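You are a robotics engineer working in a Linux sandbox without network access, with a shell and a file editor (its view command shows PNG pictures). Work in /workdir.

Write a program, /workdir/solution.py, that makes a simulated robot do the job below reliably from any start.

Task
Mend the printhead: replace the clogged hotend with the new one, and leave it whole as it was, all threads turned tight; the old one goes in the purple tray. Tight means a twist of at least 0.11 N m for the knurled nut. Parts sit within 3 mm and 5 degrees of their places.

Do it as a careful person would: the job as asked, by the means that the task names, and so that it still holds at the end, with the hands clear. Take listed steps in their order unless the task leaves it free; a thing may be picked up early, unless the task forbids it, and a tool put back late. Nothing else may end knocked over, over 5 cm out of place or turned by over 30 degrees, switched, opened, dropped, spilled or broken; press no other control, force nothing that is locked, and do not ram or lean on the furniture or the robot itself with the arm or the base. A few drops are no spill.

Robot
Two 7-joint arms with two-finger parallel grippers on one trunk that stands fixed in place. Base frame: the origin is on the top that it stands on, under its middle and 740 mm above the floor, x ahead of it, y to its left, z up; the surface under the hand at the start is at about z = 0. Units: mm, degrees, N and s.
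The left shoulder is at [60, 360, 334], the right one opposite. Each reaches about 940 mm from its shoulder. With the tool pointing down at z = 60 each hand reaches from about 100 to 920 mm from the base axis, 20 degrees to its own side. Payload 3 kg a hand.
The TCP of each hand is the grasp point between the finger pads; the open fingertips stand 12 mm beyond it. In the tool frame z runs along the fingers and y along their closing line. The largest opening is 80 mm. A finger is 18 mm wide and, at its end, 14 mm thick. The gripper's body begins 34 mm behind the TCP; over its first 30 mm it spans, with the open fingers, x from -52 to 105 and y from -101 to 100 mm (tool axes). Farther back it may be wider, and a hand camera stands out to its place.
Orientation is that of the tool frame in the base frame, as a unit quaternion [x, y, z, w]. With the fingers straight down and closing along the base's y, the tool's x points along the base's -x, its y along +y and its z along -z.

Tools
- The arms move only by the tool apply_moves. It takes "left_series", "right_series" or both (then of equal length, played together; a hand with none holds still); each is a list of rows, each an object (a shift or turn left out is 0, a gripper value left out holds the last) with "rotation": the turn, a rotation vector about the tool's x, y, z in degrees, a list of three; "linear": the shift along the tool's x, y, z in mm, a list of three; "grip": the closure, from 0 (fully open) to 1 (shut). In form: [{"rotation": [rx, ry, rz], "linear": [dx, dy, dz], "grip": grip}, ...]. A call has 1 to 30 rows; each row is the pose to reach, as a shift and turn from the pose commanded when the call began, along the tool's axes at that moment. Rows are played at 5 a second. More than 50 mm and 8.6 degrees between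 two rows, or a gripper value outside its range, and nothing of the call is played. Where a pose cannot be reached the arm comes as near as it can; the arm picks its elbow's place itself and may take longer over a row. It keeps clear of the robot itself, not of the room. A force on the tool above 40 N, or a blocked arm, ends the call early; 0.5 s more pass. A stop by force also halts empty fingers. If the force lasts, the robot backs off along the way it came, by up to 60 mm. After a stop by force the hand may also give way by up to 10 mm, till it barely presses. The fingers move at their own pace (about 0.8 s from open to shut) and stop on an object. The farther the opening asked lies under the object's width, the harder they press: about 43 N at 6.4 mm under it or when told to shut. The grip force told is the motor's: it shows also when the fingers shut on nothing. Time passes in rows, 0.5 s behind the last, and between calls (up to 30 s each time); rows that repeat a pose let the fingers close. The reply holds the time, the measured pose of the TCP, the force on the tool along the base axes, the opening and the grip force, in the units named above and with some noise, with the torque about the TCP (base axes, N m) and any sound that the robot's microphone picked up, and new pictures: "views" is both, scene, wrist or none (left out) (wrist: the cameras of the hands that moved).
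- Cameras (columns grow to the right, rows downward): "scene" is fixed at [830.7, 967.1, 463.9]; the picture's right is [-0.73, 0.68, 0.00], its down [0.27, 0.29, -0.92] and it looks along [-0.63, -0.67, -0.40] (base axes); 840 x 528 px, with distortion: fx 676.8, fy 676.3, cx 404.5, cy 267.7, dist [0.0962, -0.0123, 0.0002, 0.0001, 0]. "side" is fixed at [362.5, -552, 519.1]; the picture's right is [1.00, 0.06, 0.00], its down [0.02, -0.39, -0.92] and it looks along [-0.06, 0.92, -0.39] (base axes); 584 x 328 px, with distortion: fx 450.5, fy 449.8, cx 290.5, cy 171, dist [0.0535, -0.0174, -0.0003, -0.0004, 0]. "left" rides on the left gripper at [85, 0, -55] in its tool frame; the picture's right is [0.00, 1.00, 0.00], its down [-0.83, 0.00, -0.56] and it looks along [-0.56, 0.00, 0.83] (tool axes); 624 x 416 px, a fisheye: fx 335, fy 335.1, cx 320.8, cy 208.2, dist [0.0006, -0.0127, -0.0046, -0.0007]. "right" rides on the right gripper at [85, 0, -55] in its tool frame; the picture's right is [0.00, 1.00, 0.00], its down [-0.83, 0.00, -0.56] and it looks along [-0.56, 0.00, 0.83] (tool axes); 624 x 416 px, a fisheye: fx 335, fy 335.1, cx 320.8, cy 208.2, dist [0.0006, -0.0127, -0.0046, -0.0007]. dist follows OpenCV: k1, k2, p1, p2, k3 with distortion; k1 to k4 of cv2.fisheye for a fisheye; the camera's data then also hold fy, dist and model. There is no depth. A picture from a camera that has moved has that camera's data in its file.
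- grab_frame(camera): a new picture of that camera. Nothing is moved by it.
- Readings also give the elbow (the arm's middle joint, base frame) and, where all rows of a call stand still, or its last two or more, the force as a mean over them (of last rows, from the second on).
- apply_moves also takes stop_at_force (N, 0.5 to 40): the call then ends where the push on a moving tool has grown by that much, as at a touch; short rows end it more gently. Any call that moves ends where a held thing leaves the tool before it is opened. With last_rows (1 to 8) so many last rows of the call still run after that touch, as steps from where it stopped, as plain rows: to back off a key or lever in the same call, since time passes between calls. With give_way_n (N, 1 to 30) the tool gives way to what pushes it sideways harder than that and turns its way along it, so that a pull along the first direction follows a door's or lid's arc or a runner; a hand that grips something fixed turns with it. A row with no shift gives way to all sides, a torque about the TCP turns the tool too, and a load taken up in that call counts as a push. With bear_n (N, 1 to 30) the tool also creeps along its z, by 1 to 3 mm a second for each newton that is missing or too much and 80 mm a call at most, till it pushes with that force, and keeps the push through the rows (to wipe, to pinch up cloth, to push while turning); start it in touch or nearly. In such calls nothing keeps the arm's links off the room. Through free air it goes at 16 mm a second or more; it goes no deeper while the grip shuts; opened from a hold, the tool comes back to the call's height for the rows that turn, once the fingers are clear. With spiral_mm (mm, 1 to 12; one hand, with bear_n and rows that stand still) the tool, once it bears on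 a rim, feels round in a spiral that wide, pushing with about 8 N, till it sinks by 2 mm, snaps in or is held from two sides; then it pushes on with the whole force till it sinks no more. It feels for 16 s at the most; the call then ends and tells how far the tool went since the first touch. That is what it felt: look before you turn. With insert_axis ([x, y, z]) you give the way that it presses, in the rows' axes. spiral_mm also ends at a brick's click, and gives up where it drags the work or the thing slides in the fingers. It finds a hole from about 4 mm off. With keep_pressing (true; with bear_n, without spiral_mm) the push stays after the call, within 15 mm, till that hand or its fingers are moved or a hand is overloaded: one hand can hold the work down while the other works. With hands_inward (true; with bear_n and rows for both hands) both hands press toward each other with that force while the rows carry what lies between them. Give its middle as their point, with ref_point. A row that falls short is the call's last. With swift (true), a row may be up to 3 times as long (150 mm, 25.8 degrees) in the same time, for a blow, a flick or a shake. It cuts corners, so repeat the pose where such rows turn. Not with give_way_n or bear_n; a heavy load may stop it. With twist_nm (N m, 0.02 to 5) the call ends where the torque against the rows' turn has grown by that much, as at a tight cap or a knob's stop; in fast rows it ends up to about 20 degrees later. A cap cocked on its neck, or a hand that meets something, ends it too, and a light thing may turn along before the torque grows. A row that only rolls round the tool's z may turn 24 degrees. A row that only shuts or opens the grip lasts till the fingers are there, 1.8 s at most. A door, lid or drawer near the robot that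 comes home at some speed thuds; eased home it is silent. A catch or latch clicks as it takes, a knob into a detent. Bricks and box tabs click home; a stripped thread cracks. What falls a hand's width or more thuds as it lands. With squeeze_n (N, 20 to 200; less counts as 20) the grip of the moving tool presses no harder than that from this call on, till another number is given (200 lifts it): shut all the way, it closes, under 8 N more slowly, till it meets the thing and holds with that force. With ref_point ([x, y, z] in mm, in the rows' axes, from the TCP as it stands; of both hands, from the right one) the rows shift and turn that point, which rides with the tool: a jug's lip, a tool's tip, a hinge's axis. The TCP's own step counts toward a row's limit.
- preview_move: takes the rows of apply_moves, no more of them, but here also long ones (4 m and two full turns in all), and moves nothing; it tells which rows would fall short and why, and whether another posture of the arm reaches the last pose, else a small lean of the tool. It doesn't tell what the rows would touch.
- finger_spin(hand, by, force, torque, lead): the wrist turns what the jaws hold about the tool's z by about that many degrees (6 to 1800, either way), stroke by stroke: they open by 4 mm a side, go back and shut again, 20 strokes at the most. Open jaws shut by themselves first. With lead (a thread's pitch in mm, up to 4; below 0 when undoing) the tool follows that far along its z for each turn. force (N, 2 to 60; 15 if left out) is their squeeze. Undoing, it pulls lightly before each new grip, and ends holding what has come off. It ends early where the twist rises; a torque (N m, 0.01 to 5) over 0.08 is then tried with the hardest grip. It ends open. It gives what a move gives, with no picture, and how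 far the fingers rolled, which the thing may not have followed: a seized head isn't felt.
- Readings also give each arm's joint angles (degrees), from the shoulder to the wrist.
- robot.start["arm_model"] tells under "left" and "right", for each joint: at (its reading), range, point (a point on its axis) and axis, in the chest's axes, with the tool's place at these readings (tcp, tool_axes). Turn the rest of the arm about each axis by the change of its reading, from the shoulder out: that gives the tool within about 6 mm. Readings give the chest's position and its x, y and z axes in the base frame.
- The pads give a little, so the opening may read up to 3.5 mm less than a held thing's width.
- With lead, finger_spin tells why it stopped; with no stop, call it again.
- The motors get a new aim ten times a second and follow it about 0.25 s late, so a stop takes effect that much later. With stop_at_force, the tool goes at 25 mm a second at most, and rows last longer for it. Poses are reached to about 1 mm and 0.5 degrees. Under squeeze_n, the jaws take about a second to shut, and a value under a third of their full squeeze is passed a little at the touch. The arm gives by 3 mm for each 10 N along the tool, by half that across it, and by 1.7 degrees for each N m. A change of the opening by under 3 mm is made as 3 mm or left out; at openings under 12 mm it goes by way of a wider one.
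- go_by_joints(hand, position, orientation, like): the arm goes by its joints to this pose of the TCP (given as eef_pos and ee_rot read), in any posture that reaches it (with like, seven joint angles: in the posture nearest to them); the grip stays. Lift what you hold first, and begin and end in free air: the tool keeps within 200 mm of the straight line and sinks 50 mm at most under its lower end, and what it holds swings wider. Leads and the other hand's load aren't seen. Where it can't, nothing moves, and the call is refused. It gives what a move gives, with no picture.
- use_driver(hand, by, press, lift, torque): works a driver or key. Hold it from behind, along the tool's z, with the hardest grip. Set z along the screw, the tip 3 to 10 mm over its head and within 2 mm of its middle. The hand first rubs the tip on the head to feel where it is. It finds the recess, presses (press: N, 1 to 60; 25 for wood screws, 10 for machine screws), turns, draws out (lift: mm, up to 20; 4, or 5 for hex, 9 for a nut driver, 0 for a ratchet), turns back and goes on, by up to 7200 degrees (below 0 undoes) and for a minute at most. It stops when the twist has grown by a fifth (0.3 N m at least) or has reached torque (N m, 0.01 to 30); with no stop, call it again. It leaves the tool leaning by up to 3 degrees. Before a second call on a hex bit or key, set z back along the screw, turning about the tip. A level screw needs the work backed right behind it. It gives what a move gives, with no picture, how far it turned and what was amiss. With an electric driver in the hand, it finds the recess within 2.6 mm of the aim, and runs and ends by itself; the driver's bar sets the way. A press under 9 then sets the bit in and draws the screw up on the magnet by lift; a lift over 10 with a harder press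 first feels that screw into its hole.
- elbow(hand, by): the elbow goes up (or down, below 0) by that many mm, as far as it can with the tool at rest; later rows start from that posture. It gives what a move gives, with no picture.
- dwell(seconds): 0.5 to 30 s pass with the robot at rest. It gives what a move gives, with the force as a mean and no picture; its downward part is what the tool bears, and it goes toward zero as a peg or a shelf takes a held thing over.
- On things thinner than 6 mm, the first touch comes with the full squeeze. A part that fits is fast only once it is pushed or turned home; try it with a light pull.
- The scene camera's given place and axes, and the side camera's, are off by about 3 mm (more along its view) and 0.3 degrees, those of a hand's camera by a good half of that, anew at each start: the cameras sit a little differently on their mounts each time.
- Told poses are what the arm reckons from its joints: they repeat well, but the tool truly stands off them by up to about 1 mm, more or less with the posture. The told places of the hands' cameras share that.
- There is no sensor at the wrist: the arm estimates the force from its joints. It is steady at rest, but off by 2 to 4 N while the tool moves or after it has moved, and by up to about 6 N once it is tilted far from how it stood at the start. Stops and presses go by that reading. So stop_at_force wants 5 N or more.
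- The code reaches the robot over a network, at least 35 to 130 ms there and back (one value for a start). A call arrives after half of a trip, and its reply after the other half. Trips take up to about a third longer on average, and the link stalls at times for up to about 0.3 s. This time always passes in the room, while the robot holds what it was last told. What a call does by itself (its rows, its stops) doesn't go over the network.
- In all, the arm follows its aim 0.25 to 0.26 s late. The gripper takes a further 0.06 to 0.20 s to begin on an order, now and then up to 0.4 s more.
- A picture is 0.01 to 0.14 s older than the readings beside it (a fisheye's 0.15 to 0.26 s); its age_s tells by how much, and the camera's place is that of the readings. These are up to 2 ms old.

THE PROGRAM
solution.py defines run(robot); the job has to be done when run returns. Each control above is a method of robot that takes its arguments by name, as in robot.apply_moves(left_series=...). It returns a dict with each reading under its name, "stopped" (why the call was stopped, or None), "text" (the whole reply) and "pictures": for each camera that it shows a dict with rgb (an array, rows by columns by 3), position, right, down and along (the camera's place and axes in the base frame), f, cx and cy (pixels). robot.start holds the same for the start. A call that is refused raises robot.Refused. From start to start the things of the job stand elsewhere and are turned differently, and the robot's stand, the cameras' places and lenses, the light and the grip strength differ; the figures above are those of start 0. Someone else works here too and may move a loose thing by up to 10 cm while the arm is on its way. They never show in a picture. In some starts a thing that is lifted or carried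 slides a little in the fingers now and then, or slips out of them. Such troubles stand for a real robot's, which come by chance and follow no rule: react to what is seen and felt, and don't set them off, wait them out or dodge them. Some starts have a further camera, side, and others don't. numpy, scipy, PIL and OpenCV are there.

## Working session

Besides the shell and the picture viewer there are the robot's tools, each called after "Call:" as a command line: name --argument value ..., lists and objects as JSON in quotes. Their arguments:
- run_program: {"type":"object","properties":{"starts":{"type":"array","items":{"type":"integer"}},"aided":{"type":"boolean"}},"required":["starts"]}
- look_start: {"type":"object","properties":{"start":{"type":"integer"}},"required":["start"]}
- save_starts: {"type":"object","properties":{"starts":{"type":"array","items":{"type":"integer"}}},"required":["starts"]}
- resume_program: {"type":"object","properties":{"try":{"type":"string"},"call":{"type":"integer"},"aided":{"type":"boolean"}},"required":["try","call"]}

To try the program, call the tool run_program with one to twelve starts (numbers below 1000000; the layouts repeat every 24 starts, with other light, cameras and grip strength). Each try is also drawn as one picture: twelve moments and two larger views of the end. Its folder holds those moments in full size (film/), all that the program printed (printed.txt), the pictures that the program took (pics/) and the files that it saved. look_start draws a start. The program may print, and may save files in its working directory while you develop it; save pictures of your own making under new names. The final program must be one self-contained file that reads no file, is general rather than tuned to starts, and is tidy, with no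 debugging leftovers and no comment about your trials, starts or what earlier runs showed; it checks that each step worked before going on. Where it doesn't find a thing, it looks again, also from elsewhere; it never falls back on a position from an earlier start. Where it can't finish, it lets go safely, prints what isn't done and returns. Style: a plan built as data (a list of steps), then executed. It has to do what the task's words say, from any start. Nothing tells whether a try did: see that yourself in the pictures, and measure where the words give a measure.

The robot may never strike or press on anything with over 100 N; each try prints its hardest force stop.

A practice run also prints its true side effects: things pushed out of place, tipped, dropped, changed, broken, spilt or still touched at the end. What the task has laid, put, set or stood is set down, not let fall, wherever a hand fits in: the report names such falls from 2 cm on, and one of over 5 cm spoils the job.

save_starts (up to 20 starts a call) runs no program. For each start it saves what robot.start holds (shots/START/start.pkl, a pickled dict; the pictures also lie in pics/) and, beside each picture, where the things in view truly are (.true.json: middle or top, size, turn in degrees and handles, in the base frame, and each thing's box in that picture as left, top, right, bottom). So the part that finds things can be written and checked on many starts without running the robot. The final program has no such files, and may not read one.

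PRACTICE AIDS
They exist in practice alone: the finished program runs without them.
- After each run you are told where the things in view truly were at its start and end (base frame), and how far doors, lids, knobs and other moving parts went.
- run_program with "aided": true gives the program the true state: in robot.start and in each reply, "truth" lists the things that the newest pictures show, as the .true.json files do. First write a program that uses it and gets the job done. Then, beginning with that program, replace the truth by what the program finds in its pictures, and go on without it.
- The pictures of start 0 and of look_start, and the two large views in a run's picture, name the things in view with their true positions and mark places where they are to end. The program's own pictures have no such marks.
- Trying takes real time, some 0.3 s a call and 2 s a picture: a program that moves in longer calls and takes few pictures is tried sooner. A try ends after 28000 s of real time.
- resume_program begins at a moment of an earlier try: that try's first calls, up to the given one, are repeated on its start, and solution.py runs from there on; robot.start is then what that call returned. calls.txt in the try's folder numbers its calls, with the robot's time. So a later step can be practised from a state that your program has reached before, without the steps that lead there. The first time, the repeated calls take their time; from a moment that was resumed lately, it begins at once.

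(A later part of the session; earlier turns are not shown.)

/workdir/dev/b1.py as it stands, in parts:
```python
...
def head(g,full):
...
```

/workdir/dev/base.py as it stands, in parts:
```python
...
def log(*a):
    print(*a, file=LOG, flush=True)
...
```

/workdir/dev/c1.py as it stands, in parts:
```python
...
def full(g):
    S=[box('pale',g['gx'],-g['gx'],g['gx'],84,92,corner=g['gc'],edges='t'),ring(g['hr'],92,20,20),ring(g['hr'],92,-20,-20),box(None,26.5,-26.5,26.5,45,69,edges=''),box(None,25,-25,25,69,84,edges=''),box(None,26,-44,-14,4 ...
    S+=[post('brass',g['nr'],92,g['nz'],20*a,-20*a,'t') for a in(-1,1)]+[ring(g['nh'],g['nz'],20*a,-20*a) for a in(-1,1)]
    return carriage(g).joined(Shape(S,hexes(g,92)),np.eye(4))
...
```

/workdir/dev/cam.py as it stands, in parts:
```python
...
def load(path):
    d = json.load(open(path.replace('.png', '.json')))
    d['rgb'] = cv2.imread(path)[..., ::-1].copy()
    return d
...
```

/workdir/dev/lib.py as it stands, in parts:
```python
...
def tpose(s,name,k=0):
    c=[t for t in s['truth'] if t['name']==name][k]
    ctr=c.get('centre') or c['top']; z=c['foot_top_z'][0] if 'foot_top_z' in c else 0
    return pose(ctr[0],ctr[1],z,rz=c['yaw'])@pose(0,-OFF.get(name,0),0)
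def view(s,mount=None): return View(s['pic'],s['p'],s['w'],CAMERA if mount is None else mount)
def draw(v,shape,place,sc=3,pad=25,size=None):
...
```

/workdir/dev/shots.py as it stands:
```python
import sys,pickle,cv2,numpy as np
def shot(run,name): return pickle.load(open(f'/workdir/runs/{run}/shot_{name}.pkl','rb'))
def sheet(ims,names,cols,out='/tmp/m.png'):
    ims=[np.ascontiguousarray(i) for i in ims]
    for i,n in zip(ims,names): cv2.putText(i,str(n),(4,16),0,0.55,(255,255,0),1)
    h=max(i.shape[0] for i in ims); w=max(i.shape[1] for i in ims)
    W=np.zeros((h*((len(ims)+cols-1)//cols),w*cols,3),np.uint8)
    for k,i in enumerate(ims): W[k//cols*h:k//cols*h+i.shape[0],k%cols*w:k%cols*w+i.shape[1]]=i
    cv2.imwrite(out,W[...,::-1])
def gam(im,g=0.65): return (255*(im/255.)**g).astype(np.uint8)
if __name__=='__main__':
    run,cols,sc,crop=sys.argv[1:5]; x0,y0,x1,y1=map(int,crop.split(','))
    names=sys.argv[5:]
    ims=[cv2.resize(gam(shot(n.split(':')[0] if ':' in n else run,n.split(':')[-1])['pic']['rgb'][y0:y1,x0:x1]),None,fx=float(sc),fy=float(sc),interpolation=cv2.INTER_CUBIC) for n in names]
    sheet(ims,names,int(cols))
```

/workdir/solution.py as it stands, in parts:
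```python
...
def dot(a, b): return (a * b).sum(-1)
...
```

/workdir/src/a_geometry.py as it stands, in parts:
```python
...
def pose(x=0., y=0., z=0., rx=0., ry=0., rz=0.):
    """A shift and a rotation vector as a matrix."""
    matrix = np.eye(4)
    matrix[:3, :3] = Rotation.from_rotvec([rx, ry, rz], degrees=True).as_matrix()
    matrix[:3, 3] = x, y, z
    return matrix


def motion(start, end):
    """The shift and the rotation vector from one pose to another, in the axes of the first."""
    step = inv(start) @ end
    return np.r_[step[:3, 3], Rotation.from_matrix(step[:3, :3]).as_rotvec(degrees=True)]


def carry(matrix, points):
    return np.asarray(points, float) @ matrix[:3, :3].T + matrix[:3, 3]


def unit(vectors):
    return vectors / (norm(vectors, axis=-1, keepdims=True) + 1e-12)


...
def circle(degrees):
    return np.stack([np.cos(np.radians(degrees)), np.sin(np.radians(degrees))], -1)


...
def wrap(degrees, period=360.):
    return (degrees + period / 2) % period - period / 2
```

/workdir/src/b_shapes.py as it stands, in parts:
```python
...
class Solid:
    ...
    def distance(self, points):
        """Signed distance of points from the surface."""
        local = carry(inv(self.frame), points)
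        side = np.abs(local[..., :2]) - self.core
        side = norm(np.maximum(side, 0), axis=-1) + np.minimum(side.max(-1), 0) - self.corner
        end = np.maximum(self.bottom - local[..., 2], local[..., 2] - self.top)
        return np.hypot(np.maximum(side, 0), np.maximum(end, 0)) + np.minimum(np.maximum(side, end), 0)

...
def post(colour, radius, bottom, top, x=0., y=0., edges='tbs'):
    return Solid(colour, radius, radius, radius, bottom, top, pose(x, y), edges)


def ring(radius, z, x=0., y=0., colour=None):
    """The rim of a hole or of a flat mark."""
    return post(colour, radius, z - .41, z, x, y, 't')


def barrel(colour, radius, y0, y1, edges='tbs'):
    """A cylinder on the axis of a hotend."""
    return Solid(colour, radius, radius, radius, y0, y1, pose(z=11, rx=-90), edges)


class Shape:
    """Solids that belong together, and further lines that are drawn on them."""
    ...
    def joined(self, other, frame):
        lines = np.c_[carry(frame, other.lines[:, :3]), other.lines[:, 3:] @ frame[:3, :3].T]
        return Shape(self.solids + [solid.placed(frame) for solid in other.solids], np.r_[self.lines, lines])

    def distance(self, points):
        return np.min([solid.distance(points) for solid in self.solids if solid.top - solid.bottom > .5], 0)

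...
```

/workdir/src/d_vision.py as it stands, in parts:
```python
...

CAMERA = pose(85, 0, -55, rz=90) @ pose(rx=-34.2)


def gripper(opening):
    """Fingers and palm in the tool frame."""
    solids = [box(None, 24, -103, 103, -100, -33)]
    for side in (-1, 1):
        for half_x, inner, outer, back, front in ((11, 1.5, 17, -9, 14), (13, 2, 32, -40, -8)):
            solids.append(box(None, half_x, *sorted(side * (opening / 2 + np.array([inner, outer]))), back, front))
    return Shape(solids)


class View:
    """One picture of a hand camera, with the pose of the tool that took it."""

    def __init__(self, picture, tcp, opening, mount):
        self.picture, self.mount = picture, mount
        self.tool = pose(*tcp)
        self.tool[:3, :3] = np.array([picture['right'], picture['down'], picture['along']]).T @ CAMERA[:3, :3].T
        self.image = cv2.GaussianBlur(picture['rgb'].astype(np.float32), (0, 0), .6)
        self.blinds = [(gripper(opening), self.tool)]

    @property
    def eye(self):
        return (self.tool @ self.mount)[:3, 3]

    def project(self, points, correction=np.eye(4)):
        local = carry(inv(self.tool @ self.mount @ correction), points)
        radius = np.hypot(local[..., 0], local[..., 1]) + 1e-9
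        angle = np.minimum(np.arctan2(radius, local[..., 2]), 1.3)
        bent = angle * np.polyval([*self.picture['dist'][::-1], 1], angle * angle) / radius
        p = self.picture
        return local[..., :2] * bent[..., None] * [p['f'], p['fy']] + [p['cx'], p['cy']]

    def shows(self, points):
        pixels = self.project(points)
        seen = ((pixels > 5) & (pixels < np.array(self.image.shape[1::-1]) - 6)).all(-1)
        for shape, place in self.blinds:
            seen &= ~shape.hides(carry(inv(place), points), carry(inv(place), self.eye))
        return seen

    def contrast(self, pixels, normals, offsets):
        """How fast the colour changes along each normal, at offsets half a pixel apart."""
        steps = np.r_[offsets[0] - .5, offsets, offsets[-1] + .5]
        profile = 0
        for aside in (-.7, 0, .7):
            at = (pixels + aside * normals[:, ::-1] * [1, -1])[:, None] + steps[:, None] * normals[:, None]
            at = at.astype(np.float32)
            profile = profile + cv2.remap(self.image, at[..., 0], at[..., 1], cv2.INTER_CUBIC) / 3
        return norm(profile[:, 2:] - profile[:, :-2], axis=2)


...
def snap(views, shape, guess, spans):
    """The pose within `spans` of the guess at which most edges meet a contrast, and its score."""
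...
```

View /tmp/m2.png

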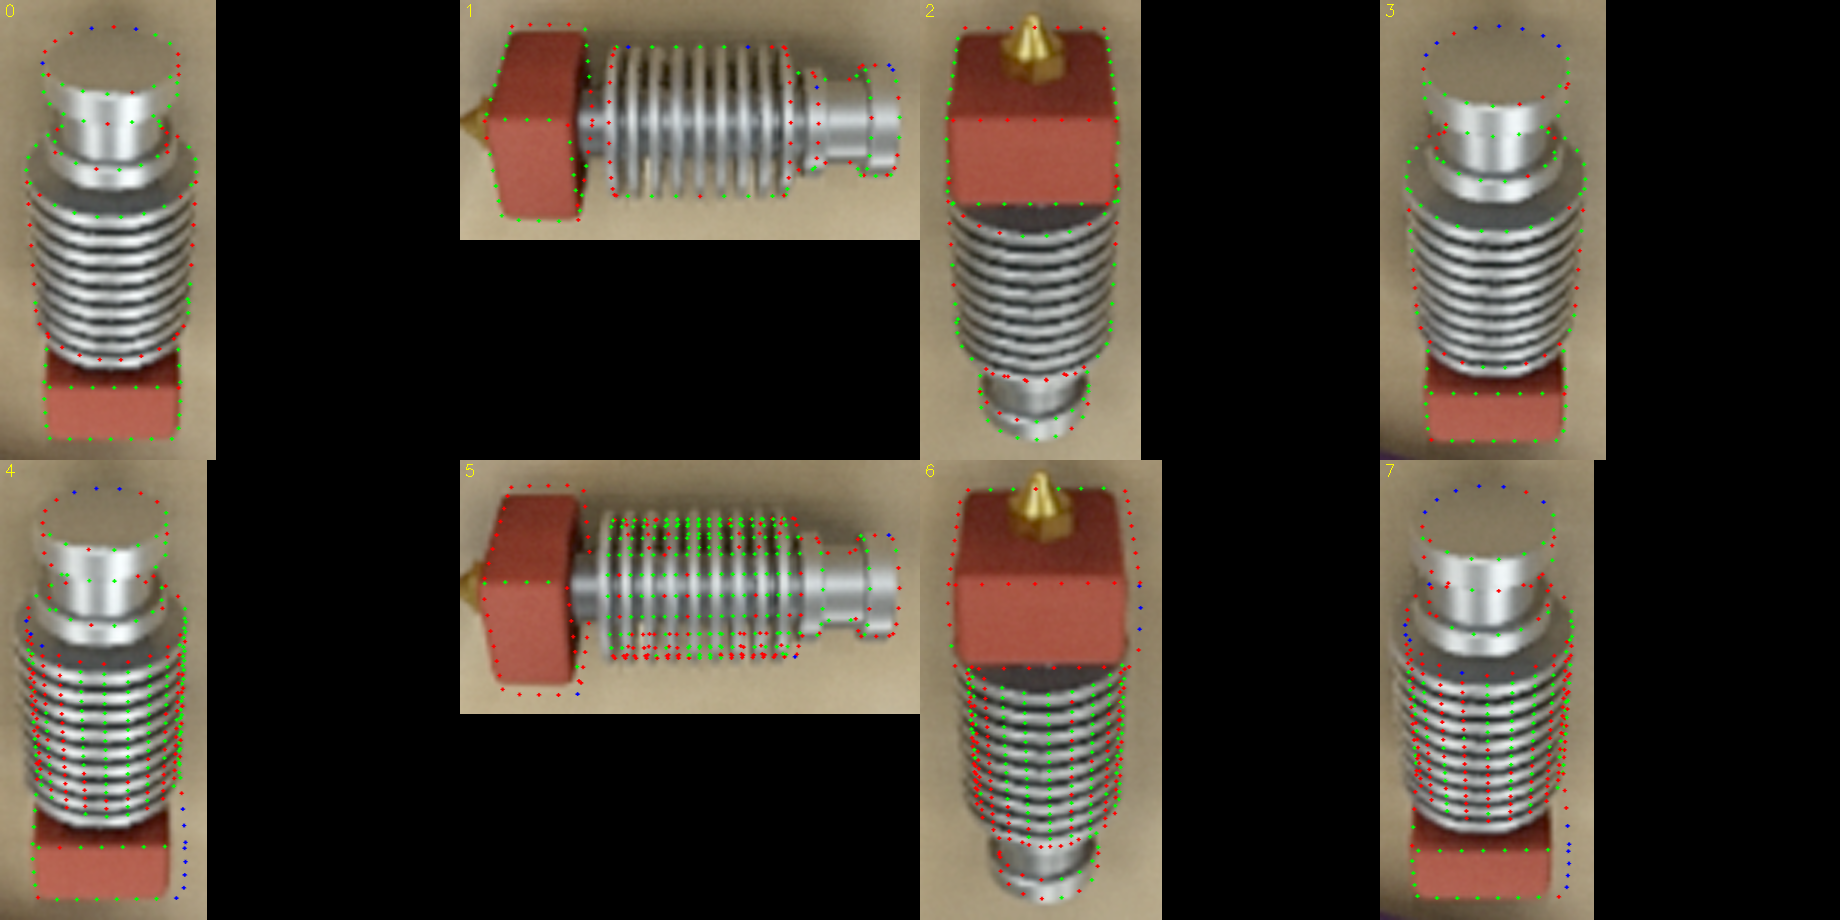

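```bash
cd /workdir/dev; cat > ../src/c_things.py <<'EOF'
# -------------------------------------------------------------------------------------- things

STUDS = ((-20, 20), (20, -20))
STUD_TOP = 101


def polyline(corners, count):
    corners = np.array(corners, float)
    return np.array([[*(a + share * (b - a)), *unit(b - a)]
                     for a, b in zip(corners, corners[1:]) for share in (np.arange(count) + .5) / count])


def carriage_shape():
    solids = [box('dark', 57.7, -53.7, 101.7, 0, 13, corner=8.5, edges='tb'),
              box('green', 30.5, -32, 92, 24, 31, edges=''),
              box('green', 26, -32, -14, 31, 45, edges=''), box('green', 26, 14, 26, 31, 45, edges=''),
              box('pale', 21, 45, 87, 31, 66, corner=5.3, edges='t'), ring(8.87, 66, y=66), ring(5.5, 66, y=66)]
    solids += [ring(2.57, 67, x, 66 + y) for x in (-15.46, 15.46) for y in (-15.46, 15.46)]
    return Shape(solids + [post(None, 2, 45, STUD_TOP, x, y, '') for x, y in STUDS])


def plate_shape(colour, half, height, rings=(), lines=np.zeros((0, 6))):
    holes = [ring(2.28, height, x, y) for x in (-20, 20) for y in (-20, 20)]
    return Shape([box(colour, half, -half, half, 0, height, corner=3.1), *holes, *rings], lines)


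def honeycomb():
    cells = [8.59 * np.array([a + b / 2, .866 * b]) for a in range(-2, 3) for b in range(-2, 3) if abs(a + b) < 3]
    return np.array([[*(cell + 3.25 * n), 7.9, -n[1], n[0], 0] for cell in cells for n in circle(np.arange(0, 360, 60))])


def bridge_shape(colour, front, gap, arch, horns=()):
    """A bar on two legs, with a hole through each leg."""
    solids = [box(colour, 26, front, 6, arch, 13.7, edges='ts'), ring(2.39, 13.7, -20), ring(2.39, 13.7, 20)]
    solids += [box(colour, (26 - gap) / 2, front, 6, 0, arch, x=side * (26 + gap) / 2, edges='bs') for side in (-1, 1)]
    lines = [polyline([(-gap, y, arch), (gap, y, arch)], 6) for y in (front, 6)]
    lines += [polyline([(side * x, y, 10.8) for x, y in horns], 2) for side in (-1, 1) if horns]
    return Shape(solids, np.vstack(lines))


def hotend_shape(colour):
    return Shape([box(colour, 9.4, -27.4, -16.2, 0, 22, corner=.8), barrel('steel', 10.7, -12.4, 12.6),
                  barrel('steel', 7, 12.6, 16.8, 'ts'), barrel('steel', 6, 16.8, 23.9, 's'),
                  barrel('steel', 8, 23.9, 27.8)])


EOF
cat > c5.py <<'EOF'
from cal import *
g1,M=pickle.load(open('/tmp/c1.pkl','rb'))
C=carriage_shape(); Hs=hotend_shape('black'); ims=[]
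for run in ('006_start4','006_start28'):
    for n in ('hot0','hot1','hot2','probe'):
        s=shot(run,n); v=view(s,M[run]); T=tpose(shot(run,'hot0'),'head carriage')
        sh=C.joined(Shape([barrel(None,11,-28,14,'')]),pose(z=34))
        T,_=snap([v],sh,T,[3,3,0,0,0,2]); T,q=fit([v],sh,T,[2,2,1.5,.1,.1,2])
        H,sc=snap([v],Hs,T@pose(z=34),[1.5,2.5,0,0,0,0]); H,q2=fit([v],Hs,H,[1,2,.05,.1,.1,1])
        print(run,n,motion(np.eye(4),T),'%.2f'%q,motion(T,H),'%.2f %.2f'%(sc,q2)); ims.append(draw(v,Hs,H,size=460,pad=25))
sheet(ims,range(8),4)
EOF
python3 c5.py
```

```text
006_start4 hot0 [ 572.74 -362.27   -0.99    0.2    -0.04  117.21] 0.95 [-0.14  0.93 34.   -0.    0.   -0.53] 0.88 0.55
006_start4 hot1 [ 573.34 -361.58   -0.95    0.      0.12  117.21] 1.00 [ 0.41  0.81 34.   -0.01  0.    0.81] 0.52 0.58
006_start4 hot2 [ 573.44 -361.89   -1.24    0.08   -0.02  116.98] 0.79 [-0.39  0.61 34.   -0.   -0.   -0.43] 0.41 0.44
006_start4 probe [ 573.52 -361.93   -1.03    0.     -0.04  117.07] 0.78 [ 0.05  0.92 34.    0.04 -0.   -0.18] 0.70 0.43
006_start28 hot0 [ 572.51 -362.73   -0.58    0.06    0.03  117.54] 0.98 [-0.28  0.41 34.   -0.01  0.   -0.11] 0.58 0.53
006_start28 hot1 [ 572.55 -362.49   -0.38   -0.08    0.09  117.53] 0.94 [-0.62  0.69 34.   -0.01 -0.   -0.97] 0.46 0.57
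006_start28 hot2 [ 572.69 -362.78   -0.52    0.12    0.02  117.62] 0.76 [ 0.28  0.44 34.   -0.01  0.    0.61] 0.32 0.43
006_start28 probe [ 572.7  -362.61   -0.48    0.     -0.04  117.57] 0.79 [ 0.13  0.76 34.    0.02 -0.01  0.5 ] 0.61 0.44
```

View /tmp/m.png

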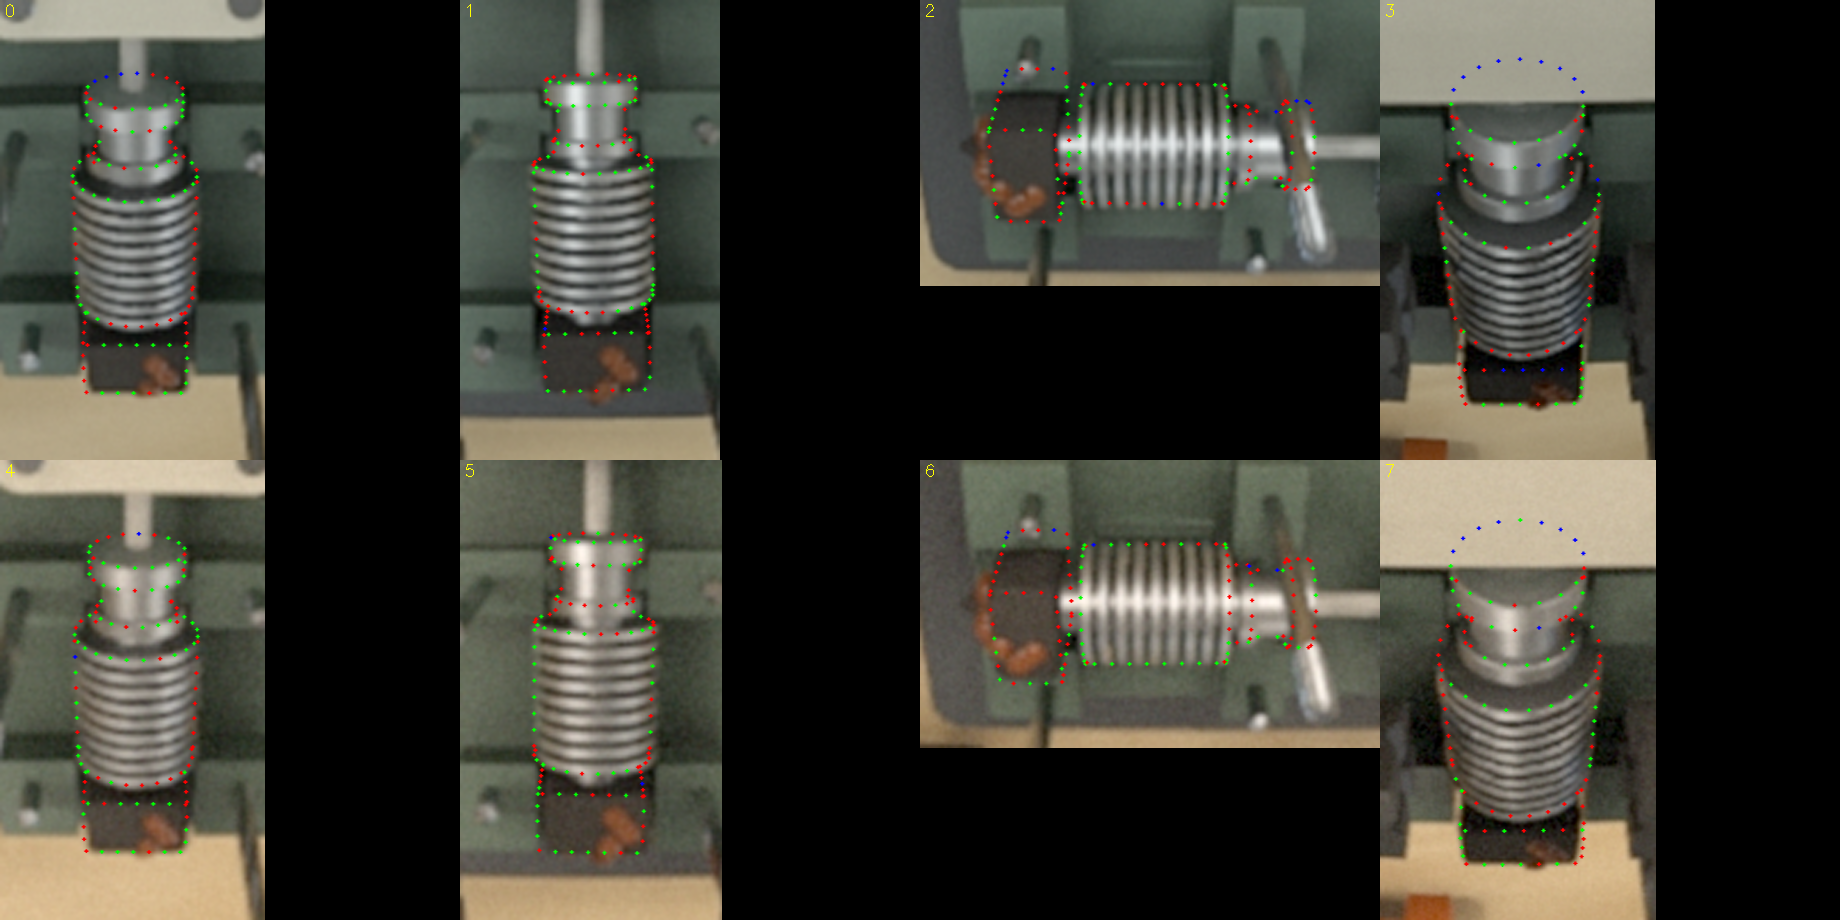

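```bash
cd /workdir/dev; cat > k1.py <<'EOF'
from lib import *
def feats(rgb):
    x=np.log(cv2.GaussianBlur(rgb.astype(np.float32),(0,0),1.0)+8)
    return np.dstack([x[...,0]-x[...,1],x[...,1]-x[...,2],x.mean(2)])
def runof(l): return '009_start%d'%(96+l) if l<12 else '010_start%d'%(96+l)
def woodcol(F):
    c=np.array([.12,.25]); m=None
    for r in (.15,.09,.06,.05):
        m=(np.abs(F[::4,::4,0]-c[0])<r*.6)&(np.abs(F[::4,::4,1]-c[1])<r)&(F[::4,::4,2]>4.65); c=np.median(F[::4,::4][m],0)
    return c,m.mean()
if __name__=='__main__':
  for l in range(24):
    out=[]
    for n in ('left0','left1','left2','right0','right1','right2'):
        s=shot(runof(l),n); c,m=woodcol(feats(s['pic']['rgb'])); out.append('%.2f %.2f %.2f(%2d)'%(*c,m*100))
    print(l,' | '.join(out))
EOF
python3 k1.py
```

```text
0 0.14 0.37 4.99(26) | 0.14 0.37 5.02(23) | 0.14 0.37 4.93(48) | 0.15 0.38 4.99( 6) | 0.15 0.38 4.98(14) | 0.15 0.38 4.91(36)
1 0.14 0.31 5.07( 5) | 0.15 0.32 5.04( 6) | 0.17 0.37 4.95(30) | 0.18 0.34 5.02(27) | 0.18 0.35 4.93(21) | 0.18 0.35 4.95(36)
2 0.16 0.32 4.92(23) | 0.16 0.33 4.85(27) | 0.17 0.34 4.82(34) | 0.17 0.35 4.93(37) | 0.18 0.35 4.84(35) | 0.18 0.36 4.90(40)
3 0.14 0.35 4.69( 6) | 0.11 0.27 4.79( 8) | 0.12 0.31 4.81(31) | 0.15 0.32 4.84( 4) | 0.15 0.31 4.72( 6) | 0.14 0.29 4.80(25)
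4 0.17 0.32 4.99(11) | 0.19 0.35 4.86(13) | 0.19 0.36 4.85(36) | 0.13 0.30 4.86(27) | 0.14 0.31 4.83(33) | 0.14 0.31 4.82(45)
5 0.14 0.26 5.04( 6) | 0.15 0.31 5.04( 7) | 0.16 0.32 4.88(28) | 0.15 0.33 5.11(28) | 0.16 0.34 5.07(23) | 0.16 0.33 5.01(37)
6 0.16 0.34 4.96(28) | 0.16 0.33 4.93(26) | 0.16 0.34 4.93(43) | 0.17 0.31 4.87( 6) | 0.18 0.31 4.96(13) | 0.18 0.32 4.84(27)
7 0.16 0.34 4.86(27) | 0.15 0.32 4.89(23) | 0.15 0.33 4.82(45) | 0.15 0.33 4.97( 6) | 0.15 0.33 4.96(14) | 0.16 0.33 4.94(37)
8 0.17 0.38 4.78(12) | 0.17 0.39 4.71( 6) | 0.17 0.37 4.72( 9) | 0.20 0.34 4.74(12) | 0.21 0.37 4.74(22) | 0.21 0.37 4.73(16)
9 0.13 0.29 4.97( 9) | 0.13 0.30 4.87( 9) | 0.15 0.34 4.85(32) | 0.14 0.32 4.99(27) | 0.15 0.33 4.92(24) | 0.15 0.33 4.94(38)
10 0.17 0.28 5.00( 9) | 0.19 0.34 4.79(11) | 0.19 0.33 4.76(30) | 0.13 0.27 4.82(27) | 0.13 0.27 4.78(30) | 0.13 0.27 4.88(45)
11 0.10 0.24 5.00(26) | 0.10 0.24 5.01(23) | 0.10 0.25 4.88(47) | 0.11 0.26 4.82( 6) | 0.12 0.27 4.88(14) | 0.12 0.27 4.83(33)
12 0.13 0.35 4.87(25) | 0.13 0.34 4.85(22) | 0.13 0.34 4.89(47) | 0.09 0.34 4.94( 7) | 0.09 0.34 4.87(16) | 0.09 0.34 4.84(36)
13 0.13 0.25 5.39( 3) | 0.20 0.37 4.85( 8) | 0.18 0.32 4.88(17) | 0.06 0.11 4.84( 9) | 0.21 0.39 4.76(17) | 0.17 0.30 4.98(17)
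14 0.14 0.26 5.12( 7) | 0.16 0.30 5.03( 8) | 0.16 0.31 4.96(30) | 0.12 0.30 4.99(24) | 0.12 0.30 5.01(26) | 0.12 0.29 4.96(40)
15 0.13 0.32 5.05( 9) | 0.15 0.36 4.77(10) | 0.15 0.35 4.93(35) | 0.16 0.36 4.98(27) | 0.16 0.35 4.94(31) | 0.15 0.35 4.97(45)
16 0.14 0.30 5.07(25) | 0.14 0.31 4.87(20) | 0.15 0.32 4.74(22) | 0.14 0.33 4.76(28) | 0.14 0.33 4.81(32) | 0.14 0.34 4.84(38)
17 0.15 0.29 4.96(22) | 0.15 0.28 4.96(24) | 0.16 0.30 4.90(35) | 0.16 0.30 4.98(46) | 0.16 0.30 5.00(38) | 0.17 0.30 4.86(39)
18 0.18 0.30 5.02(28) | 0.18 0.30 5.08(25) | 0.18 0.30 4.97(51) | 0.13 0.32 5.14( 6) | 0.14 0.32 5.16(15) | 0.14 0.32 4.97(41)
19 0.15 0.35 4.91(27) | 0.15 0.35 4.86(27) | 0.16 0.36 4.82(40) | 0.05 0.11 5.03(12) | 0.06 0.12 5.00(18) | 0.20 0.39 4.90(35)
20 0.17 0.31 4.88(32) | 0.17 0.30 4.84(11) | 0.17 0.32 4.85(24) | 0.17 0.32 5.03( 3) | 0.17 0.31 4.95( 6) | 0.17 0.32 4.86(21)
21 0.13 0.25 4.98( 6) | 0.14 0.29 4.93( 9) | 0.15 0.30 4.91(29) | 0.12 0.26 5.13(27) | 0.13 0.28 5.21(25) | 0.13 0.27 5.13(39)
22 0.16 0.29 4.97( 9) | 0.17 0.35 4.87(11) | 0.17 0.35 4.84(34) | 0.17 0.38 4.96(26) | 0.17 0.38 4.93(30) | 0.17 0.38 4.80(40)
23 0.12 0.25 4.94(10) | 0.13 0.28 4.89(11) | 0.13 0.29 4.95(36) | 0.16 0.29 4.98(28) | 0.16 0.29 4.90(30) | 0.16 0.29 4.98(44)
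```

```bash
cd /workdir/dev; cat > k2.py <<'EOF'
from k1 import *
import collections
def woodlike(F): return (F[...,0]>.07)&(F[...,0]<.27)&(F[...,1]>.2)&(F[...,1]<.46)&(F[...,2]>4.5)
def norml(F,chroma=None):
    S=F[::3,::3]; m=woodlike(S); c=np.median(S[m],0) if m.mean()>.02 else np.array([.15,.33,4.9])
    return F-c
D=collections.defaultdict(list)
def add(key,v,N,P):
    P=np.array(P,float); ok=v.shows(P)&(norm(P-v.eye,axis=1)<650)
    if ok.sum()<1: return
    px=np.rint(v.project(P[ok])).astype(int); D[key].append(np.median(N[px[:,1],px[:,0]],0))
def has(s,n): return any(t['name']==n for t in s['truth'])
if __name__=='__main__':
  for l in range(24):
    for n in ['left0','left1','left2','right0','right1','right2','c0','c1','c2','c3','c4','c6','n0','n1','n2','n3','t0']:
        try: s=shot(runof(l),n)
        except: continue
        v=view(s); N=norml(feats(s['pic']['rgb'])); far='far' if n[0] in 'lr' else 'near'
        if has(s,'head fan') and has(s,'fan grille') and has(s,'head carriage'):
            T=tpose(s,'head carriage')
            if ((v.eye-T[:3,3])[2]>norm((v.eye-T[:3,3])[:2])*.9):
                add('motor '+far,v,N,carry(T,[(14,66,66),(-14,66,66),(0,80,66),(0,52,66)])); add('grille '+far,v,N,carry(T,[(x,y,92) for x in(-12,-4,4,12) for y in(-12,-4,4,12)]))
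                sd=np.sign(carry(inv(T),v.eye)[0]); add('base '+far,v,N,carry(T,[(46*sd,y,12) for y in(-30,0,30,60,90)]))
                add('nut '+far,v,N,carry(T,[(-20+a,20+b,104) for a,b in((5,0),(-5,0),(0,5),(0,-5))]))
        if has(s,'new hotend'):
            T=tpose(s,'new hotend'); add('red '+far,v,N,carry(T,[(0,-22,14)])); add('fins '+far,v,N,carry(T,[(x,y,11) for x in(-5,0,5) for y in(-7,-3.5,0,3.5,7)]))
        if has(s,'purple tray'):
            T=tpose(s,'purple tray'); add('tray',v,N,carry(T,[(x,y,14) for x in(-30,0,30) for y in(-20,20)]))
        for t in s['truth']:
            if t['name'] in('sun gear','planet gear'): add(t['name'],v,N,[t['centre']])
  for run in ('006_start4','006_start28','006_start52','006_start76'):
    for f in glob.glob(f'/workdir/runs/{run}/shot_*.pkl'):
        s=pickle.load(open(f,'rb')); v=view(s); N=norml(feats(s['pic']['rgb']))
        for nm,pts in {'fan grille':[(x,y,8) for x,y in((22,0),(-22,0),(0,21),(0,-21))],'head fan':[(x,y,14) for x,y in((17,0),(-17,0),(0,17),(0,-17))],'fan shroud':[(x,y,10) for x,y in((23,0),(-23,0),(0,23),(0,-23))],'neck clamp':[(x,0,14) for x in(-12,0,12)],'cooling duct':[(x,-5,14) for x in(-12,0,12)],'knurled nut':[(a,b,12) for a,b in((5,0),(-5,0),(0,5),(0,-5))]}.items():
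            for k in range(sum(t['name']==nm for t in s['truth'] or [])):
                T=tpose(s,nm,k)
                if T[2,3]<2 and norm(T[:3,3]-v.eye)<300:
                    add(nm,v,N,carry(T,pts))
                    if nm=='head fan': add('label',v,N,carry(T,[(0,0,15)]))
  for k in sorted(D): A=np.array(D[k]); print('%-12s'%k,len(A),*['%s'%np.percentile(A[:,j],[3,15,50,85,97]) for j in range(3)])
EOF
python3 k2.py
```

```text
base far     73 [-0.21 -0.2  -0.19 -0.17 -0.16] [-0.36 -0.35 -0.32 -0.3  -0.29] [-1.5  -1.43 -1.25 -1.13 -0.83]
base near    38 [-0.21 -0.19 -0.18 -0.15 -0.13] [-0.34 -0.33 -0.31 -0.28 -0.2 ] [-1.4  -1.23 -0.97 -0.79 -0.32]
cooling duct 12 [0.46 0.46 0.49 0.52 0.53] [0.29 0.42 0.49 0.61 0.63] [-0.51 -0.47 -0.39 -0.35 -0.33]
fan grille   41 [-0.13 -0.12 -0.12 -0.11 -0.1 ] [-0.21 -0.2  -0.17 -0.15 -0.14] [-0.04  0.    0.12  0.22  0.28]
fan shroud   8 [-0.32 -0.31 -0.25 -0.18 -0.15] [-0.15 -0.15 -0.14 -0.09 -0.05] [-1.1  -0.97 -0.76 -0.69 -0.66]
fins far     61 [-0.18 -0.16 -0.14 -0.11 -0.09] [-0.33 -0.31 -0.28 -0.24 -0.22] [-0.89 -0.62 -0.46 -0.27 -0.14]
fins near    48 [-0.18 -0.17 -0.15 -0.11 -0.05] [-0.33 -0.31 -0.29 -0.23 -0.21] [-0.9  -0.73 -0.55 -0.27 -0.11]
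grille far   62 [-0.13 -0.12 -0.11 -0.1  -0.1 ] [-0.2  -0.18 -0.16 -0.13 -0.11] [-0.57 -0.5  -0.34 -0.25 -0.17]
grille near  36 [-0.12 -0.12 -0.12 -0.1  -0.09] [-0.19 -0.18 -0.15 -0.12 -0.1 ] [-0.99 -0.89 -0.57 -0.14 -0.04]
head fan     24 [-0.22 -0.16 -0.14 -0.09 -0.07] [-0.34 -0.33 -0.28 -0.22 -0.12] [-2.38 -2.09 -1.82 -1.53 -1.04]
knurled nut  87 [-0.11 -0.06  0.07  0.14  0.15] [0.1  0.21 0.41 0.69 0.74] [-1.63 -1.06 -0.55  0.11  0.38]
label        21 [-0.12  0.01  0.02  0.03  0.03] [0.24 0.78 0.82 0.85 0.86] [-0.58 -0.33 -0.25 -0.13 -0.11]
motor far    69 [-0.14 -0.13 -0.12 -0.11 -0.1 ] [-0.21 -0.19 -0.18 -0.16 -0.14] [-0.08  0.06  0.17  0.25  0.29]
motor near   37 [-0.13 -0.13 -0.12 -0.12 -0.11] [-0.2  -0.19 -0.18 -0.17 -0.14] [0.03 0.12 0.23 0.27 0.29]
neck clamp   9 [-0.65 -0.64 -0.56 -0.52 -0.52] [-0.93 -0.92 -0.86 -0.84 -0.83] [-0.61 -0.57 -0.51 -0.45 -0.42]
nut far      60 [-0.01  0.06  0.09  0.12  0.15] [0.17 0.38 0.48 0.56 0.61] [-1.22 -0.92 -0.69 -0.23  0.21]
nut near     36 [-0.02  0.05  0.1   0.13  0.15] [0.38 0.47 0.6  0.69 0.72] [-1.   -0.86 -0.51  0.04  0.24]
planet gear  3 [0.18 0.18 0.18 0.18 0.19] [0.94 0.97 1.03 1.15 1.19] [-1.29 -1.27 -1.24 -1.19 -1.17]
red far      60 [0.46 0.71 0.76 0.8  0.84] [-0.24 -0.13 -0.06 -0.01  0.06] [-1.14 -0.94 -0.71 -0.62 -0.53]
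red near     43 [-0.16 -0.02  0.77  0.93  1.  ] [-0.32 -0.28 -0.06  0.02  0.07] [-1.63 -1.26 -0.77 -0.48 -0.12]
sun gear     23 [0.85 0.91 0.97 1.04 1.06] [-0.26 -0.23 -0.21 -0.16 -0.1 ] [-1.28 -1.19 -1.03 -0.79 -0.67]
tray         94 [0.08 0.19 0.28 0.34 0.36] [-1.27 -1.2  -1.11 -0.95 -0.79] [-0.77 -0.68 -0.58 -0.43 -0.26]
```

```bash
cd /workdir/dev; python3 - <<'EOF'
p='../src/d_vision.py'; s=open(p).read()
s=s.replace('''CAMERA = pose(85, 0, -55, rz=90) @ pose(rx=-34.2)
''','''CAMERA = pose(85, 0, -55, rz=90) @ pose(rx=-34.2)

# Log red over green, log green over blue and log brightness, each less that of the wooden top:
# the usual value and its spread.
COLOURS = {
    'wood': ((0, -.01, -.1), (.045, .08, .5)),
    'pale': ((-.12, -.18, -.1), (.05, .06, .5)),
    'steel': ((-.15, -.29, -.5), (.06, .08, .45)),
    'dark': ((-.18, -.32, -1.2), (.07, .09, .45)),
    'black': ((-.14, -.28, -1.85), (.09, .12, .55)),
    'green': ((-.26, -.14, -.85), (.08, .1, .5)),
    'brass': ((.09, .6, -.5), (.1, .22, .65)),
    'blue': ((-.57, -.87, -.6), (.17, .22, .6)),
    'orange': ((.5, .5, -.5), (.16, .24, .6)),
    'red': ((.76, -.05, -.75), (.2, .17, .6)),
    'purple': ((.28, -1.1, -.6), (.19, .3, .6)),
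}
''')
s=s.replace('''        self.blinds = [(gripper(opening), self.tool)]
''','''        self.blinds = [(gripper(opening), self.tool)]
        logs = np.log(cv2.GaussianBlur(self.image, (0, 0), .8) + 8)
        self.tones = np.dstack([logs[..., 0] - logs[..., 1], logs[..., 1] - logs[..., 2], logs.mean(2)])
        some = self.tones[::3, ::3].reshape(-1, 3)
        wood = some[((some > (.07, .2, 4.5)) & (some < (.27, .46, 6))).all(1)]
        self.tones -= np.median(wood, axis=0) if len(wood) > .02 * len(some) else (.15, .32, 4.9)
''')
s=s.replace('''    def contrast(self''','''    def likeness(self, colour):
        usual, spread = np.array(COLOURS[colour], np.float32)
        return np.exp(-.35 * (((self.tones - usual) / spread) ** 2).sum(2))

    def spread_out(self, image, grid):
        """The image's values where a grid of points shows in it, and how well each point is seen."""
        rows, columns = image.shape
        clear = np.ones((rows, columns), np.float32)
        clear[int(.69 * rows):] = 0
        pixels = self.project(grid).astype(np.float32)
        values, seen = (cv2.remap(layer, pixels[..., 0], pixels[..., 1], cv2.INTER_LINEAR) for layer in (image, clear))
        rays = self.eye - grid
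        return values, seen * np.maximum(rays[..., 2], 0) ** 2 / dot(rays, rays) ** 2

    def contrast(self''')
s+='''def ground(low, high, step, z=0.):
    """A level grid of points."""
    x, y = np.meshgrid(np.arange(low[0], high[0], step), np.arange(low[1], high[1], step), indexing='ij')
    return np.dstack([x, y, np.full(x.shape, z)])


def colour_marks(shape):
    """Points on top of a shape and round it, grouped by their colour and height."""
    corners = np.vstack([carry(s.frame, np.c_[s.rim, np.full(len(s.rim), z)])
                         for s in shape.solids for z in (s.bottom, s.top)])
    low, high = corners.min(0), corners.max(0)
    step = np.sqrt(np.prod((high - low)[:2])) / 9
    points = ground(low + step / 2, high, step).reshape(-1, 3)
    owners = [None] * len(points)
    for solid in shape.solids:
        middle = carry(solid.frame, [0, 0, (solid.top + solid.bottom) / 2])
        top = middle[2] + (solid.top - solid.bottom) / 2 * abs(solid.frame[2, 2])
        for k in np.flatnonzero(solid.distance(points + middle * UP) < 0):
            if solid.colour and (owners[k] is None or top >= owners[k][1] - .5):
                owners[k] = solid.colour, round(top)
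    marks = {owner: points[[o == owner for o in owners], :2] for owner in set(owners) if owner}
    outward = circle(np.arange(0, 360, 15))
    marks['wood', 4] = (low + high)[:2] / 2 + np.clip(1.4 * outward, -1, 1) * ((high - low)[:2] / 2 + 9)
    return marks


def search(views, shape, low, high, step, period=360):
    """The likeliest places of a shape on the table, by its colours: (score, pose), best first."""
    marks = colour_marks(shape)
    rim = int(max(norm(points, axis=1).max() for points in marks.values()) / step) + 2
    maps = {}
    for colour in {colour for colour, _ in marks}:
        layers = [view.likeness(colour) for view in views]
        for height in (height for other, height in marks if other == colour):
            grid = ground(np.array(low) - rim * step, np.array(high) + rim * step, step, height)
            values, weights = np.array([v.spread_out(layer, grid) for v, layer in zip(views, layers)]).swapaxes(0, 1)
            maps[colour, height] = ((values * weights).sum(0) / (weights.sum(0) + 1e-9)).astype(np.float32)
    rows, columns = grid.shape[0] - 2 * rim, grid.shape[1] - 2 * rim
    yaws, scores = np.arange(0, period, 10), []
    for yaw in yaws:
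        logs = []
        for key, points in marks.items():
            cells = rim + np.rint(points @ pose(rz=yaw)[:2, :2].T / step).astype(int)
            logs.append(np.log(sum(maps[key][i:i + rows, j:j + columns] for i, j in cells) / len(cells) + .03))
        scores.append(np.exp(np.average(logs, axis=0, weights=[len(points) ** .5 for points in marks.values()])))
    scores, turns, found = np.max(scores, 0), np.argmax(scores, 0), []
    for _ in range(3):
        i, j = np.unravel_index(scores.argmax(), scores.shape)
        found.append((scores[i, j], pose(*grid[i + rim, j + rim, :2], rz=yaws[turns[i, j]])))
        scores[max(i - rim, 0):i + rim, max(j - rim, 0):j + rim] = 0
    return found


'''
open(p,'w').write(s)
p='../src/c_things.py'; s=open(p).read()
s+='''class Thing:
    """A thing of the job, and where it is known to be."""

    def __init__(self, name, shape, period=360, width=0., grip=(0., 13.5), seat=None):
        self.name, self.shape, self.period, self.width, self.seat = name, shape, period, width, seat
        self.grip = grip
        self.place = None


def make_things():
    nut = Shape([post('brass', 8.65, 3, 11.85), post(None, 5, 0, 3, edges=''), ring(2.15, 11.85)])
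    things = [
        Thing('carriage', carriage_shape()),
        Thing('tray', Shape([box('purple', 70, -55, 55, 0, 28, corner=12)]), 180),
        Thing('new hotend', hotend_shape('red'), 360, 22, (0, 21), pose(0, .7, 34)),
        Thing('old hotend', hotend_shape('black'), 360, 22, (0, 21), pose(0, .7, 34)),
        Thing('clamp', bridge_shape('blue', -6, 9, 8.25), 180, 52, (0, 17.5), pose(0, 20, 45)),
        Thing('duct', bridge_shape('orange', -16, 11.7, 11.6, ((25.5, -16), (15.7, -23.8), (7.3, -23.8), (11.7, -16))),
              360, 52, (-3, 17.5), pose(0, -20, 45)),
        Thing('shroud', plate_shape('green', 26.45, 9.5, [ring(19, 9.5, colour='wood')]), 90, 53, seat=pose(z=59)),
        Thing('fan', plate_shape('black', 24.85, 14.65, [ring(23.5, 14.65), ring(9.1, 14.6, colour='brass')]), 90, 50,
              seat=pose(z=69)),
        Thing('grille', plate_shape('pale', 25, 7.9, lines=honeycomb()), 180, 50, seat=pose(z=84)),
        Thing('rear nut', nut, 1, 18, seat=pose(*STUDS[0], 92)),
        Thing('front nut', nut, 1, 18, seat=pose(*STUDS[1], 92)),
    ]
    return {thing.name: thing for thing in things}


'''
open(p,'w').write(s)
EOF
cat > s1.py <<'EOF'
from lib import *
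from k1 import runof
from cam import truth
T=make_things(); head=T['carriage'].shape
for n in ('clamp','duct','shroud','fan','grille','rear nut','front nut'): head=head.joined(T[n].shape,T[n].seat)
print({k:len(v) for k,v in colour_marks(head).items()},{k:len(v) for k,v in colour_marks(T['new hotend'].shape).items()})
for l in range(24):
    S=[shot(runof(l),n) for n in ('left0','left1','left2','right0','right1','right2')]; V=[view(s) for s in S]; tr={'truth':sum([s['truth'] for s in S],[])}; out=''; t=time.time()
    for sh,name,step,per in ((head,'head carriage',6,360),(T['new hotend'].shape,'new hotend',4,360),(T['tray'].shape,'purple tray',8,180)):
        f=search(V,sh,(-100,-750),(950,750),step,per); d=motion(tpose(tr,name),f[0][1])
        out+=' | %.2f %.2f  %4.0f %4.0f %4.0f'%(f[0][0],f[1][0],d[0],d[1],wrap(d[5],per))
    print('%2d'%l,out,'%.1fs'%(time.time()-t))
EOF
python3 s1.py
```

```text
{('orange', 59): 4, ('pale', 92): 10, ('brass', 104): 3, ('pale', 66): 6, ('dark', 13): 44, ('green', 31): 13, ('wood', 4): 24} {('red', 22): 15, ('steel', 11): 51, ('wood', 4): 24}
 0  | 0.60 0.21     1   -2   -1 | 0.62 0.30    -1    4   -7 | 0.74 0.29     6   11   -2 3.1s
 1  | 0.59 0.22    -4   -1   -3 | 0.62 0.33    -3    0   12 | 0.75 0.25    -5   -0   -4 3.1s
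 2  | 0.55 0.28    -2    1   -7 | 0.64 0.35    -0   -4    6 | 0.81 0.26    -1   -2    3 3.1s
 3  | 0.53 0.23    -2   -5   -3 | 0.53 0.32    -0    4   -1 | 0.73 0.29   -10   -7   88 3.1s
 4  | 0.58 0.23     3   -1    2 | 0.64 0.33    -5   -2    3 | 0.74 0.31    -5    2   -2 3.1s
 5  | 0.55 0.21     3    1    2 | 0.58 0.32     3   -1   -8 | 0.77 0.30    -2    3   -2 3.0s
 6  | 0.54 0.22     1   -2   -1 | 0.64 0.32    -3   -2    4 | 0.74 0.27     0    5   -2 3.3s
 7  | 0.60 0.22    -4    1   -1 | 0.64 0.28    -3    1    4 | 0.72 0.30     6   11   -2 2.8s
 8  | 0.59 0.26     3    4    1 | 0.58 0.33     1   -5   11 | 0.64 0.26    11   -1    0 2.6s
 9  | 0.58 0.23     1   -0   -3 | 0.63 0.34     1   -0   11 | 0.76 0.28    -1   -1   -5 2.4s
10  | 0.64 0.23    -2   -2   -2 | 0.64 0.29    -3   -4    8 | 0.73 0.29     0    5    3 2.4s
11  | 0.60 0.24     4    0    0 | 0.61 0.30     0   -4    2 | 0.70 0.26    -5   10    8 2.4s
12  | 0.57 0.22    -2   -3   -4 | 0.61 0.29    -0    0    7 | 0.74 0.30     6   11   -2 2.7s
13  | 0.55 0.26    -0    1   -1 | 0.56 0.33    -1   -2    5 | 0.69 0.27     5    4   -2 2.4s
14  | 0.58 0.23    -2    5   -3 | 0.60 0.32    -2   -2   11 | 0.75 0.28    -2    3   -2 2.6s
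15  | 0.60 0.22    -2    6   -3 | 0.63 0.32    -1   -4   10 | 0.70 0.25     3    1    7 2.3s
16  | 0.53 0.28    -4   -7   -0 | 0.68 0.32    -2   -1    4 | 0.81 0.31     3   -2    3 2.3s
17  | 0.57 0.26    -3   -3    4 | 0.68 0.31     2    2   -1 | 0.75 0.31     3   -2    3 2.3s
18  | 0.64 0.22     1    1    1 | 0.64 0.29     1    0    2 | 0.75 0.27   -20    4   78 2.4s
19  | 0.60 0.22     3   -1   -1 | 0.61 0.29    -2   -5   12 | 0.73 0.29     6   11   -2 2.6s
20  | 0.56 0.25    -4    2   -3 | 0.65 0.32    -1   -0    4 | 0.74 0.27    -9    3   -5 2.6s
21  | 0.59 0.22    -3   -1    3 | 0.66 0.30     1    0   -2 | 0.77 0.29    -2    3   -2 2.9s
22  | 0.58 0.23    -4    0   -4 | 0.58 0.31    -1   -0    4 | 0.68 0.26    -4    3   -3 2.8s
23  | 0.56 0.23    -9    2   -4 | 0.64 0.31    -3   -1    5 | 0.74 0.29    -5    2   -2 2.8s
```

```bash
cd /workdir/dev; cat > r1.py <<'EOF'
from lib import *
from k1 import runof
CELL=10; LOW,HIGH=(-250,-900),(1050,900)
def disc(r): return cv2.getStructuringElement(cv2.MORPH_ELLIPSE,(2*r+1,2*r+1))
def masks(v):
    t=cv2.GaussianBlur(v.tones,(0,0),.8)
    wood=((np.abs(t[...,0])<.075)&(t[...,1]>-.1)&(t[...,1]<.2)&(t[...,2]>-1.1)).astype(np.uint8)
    wood=cv2.morphologyEx(wood,cv2.MORPH_OPEN,disc(2))
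    paper=((np.abs(t[...,0]+.1)<.09)&(t[...,1]<-.09)&(t[...,1]>-.4)&(t[...,2]>-.6)).astype(np.uint8)
    return wood,paper
if __name__=='__main__':
  ims=[]
  for l in (0,13,19,22):
    for n in ('left0','left2','right0','right1','right2'):
        v=view(shot(runof(l),n)); w,p=masks(v); im=gam(v.picture['rgb']).astype(float)
        im[w>0]=im[w>0]*.6+np.array([0,255,0])*.4; im[p>0]=im[p>0]*.6+np.array([255,0,0])*.4
        ims.append(cv2.resize(im.astype(np.uint8),None,fx=.6,fy=.6,interpolation=cv2.INTER_AREA))
  sheet(ims,range(20),5)
EOF
python3 r1.py
```

```text
(no output)
```

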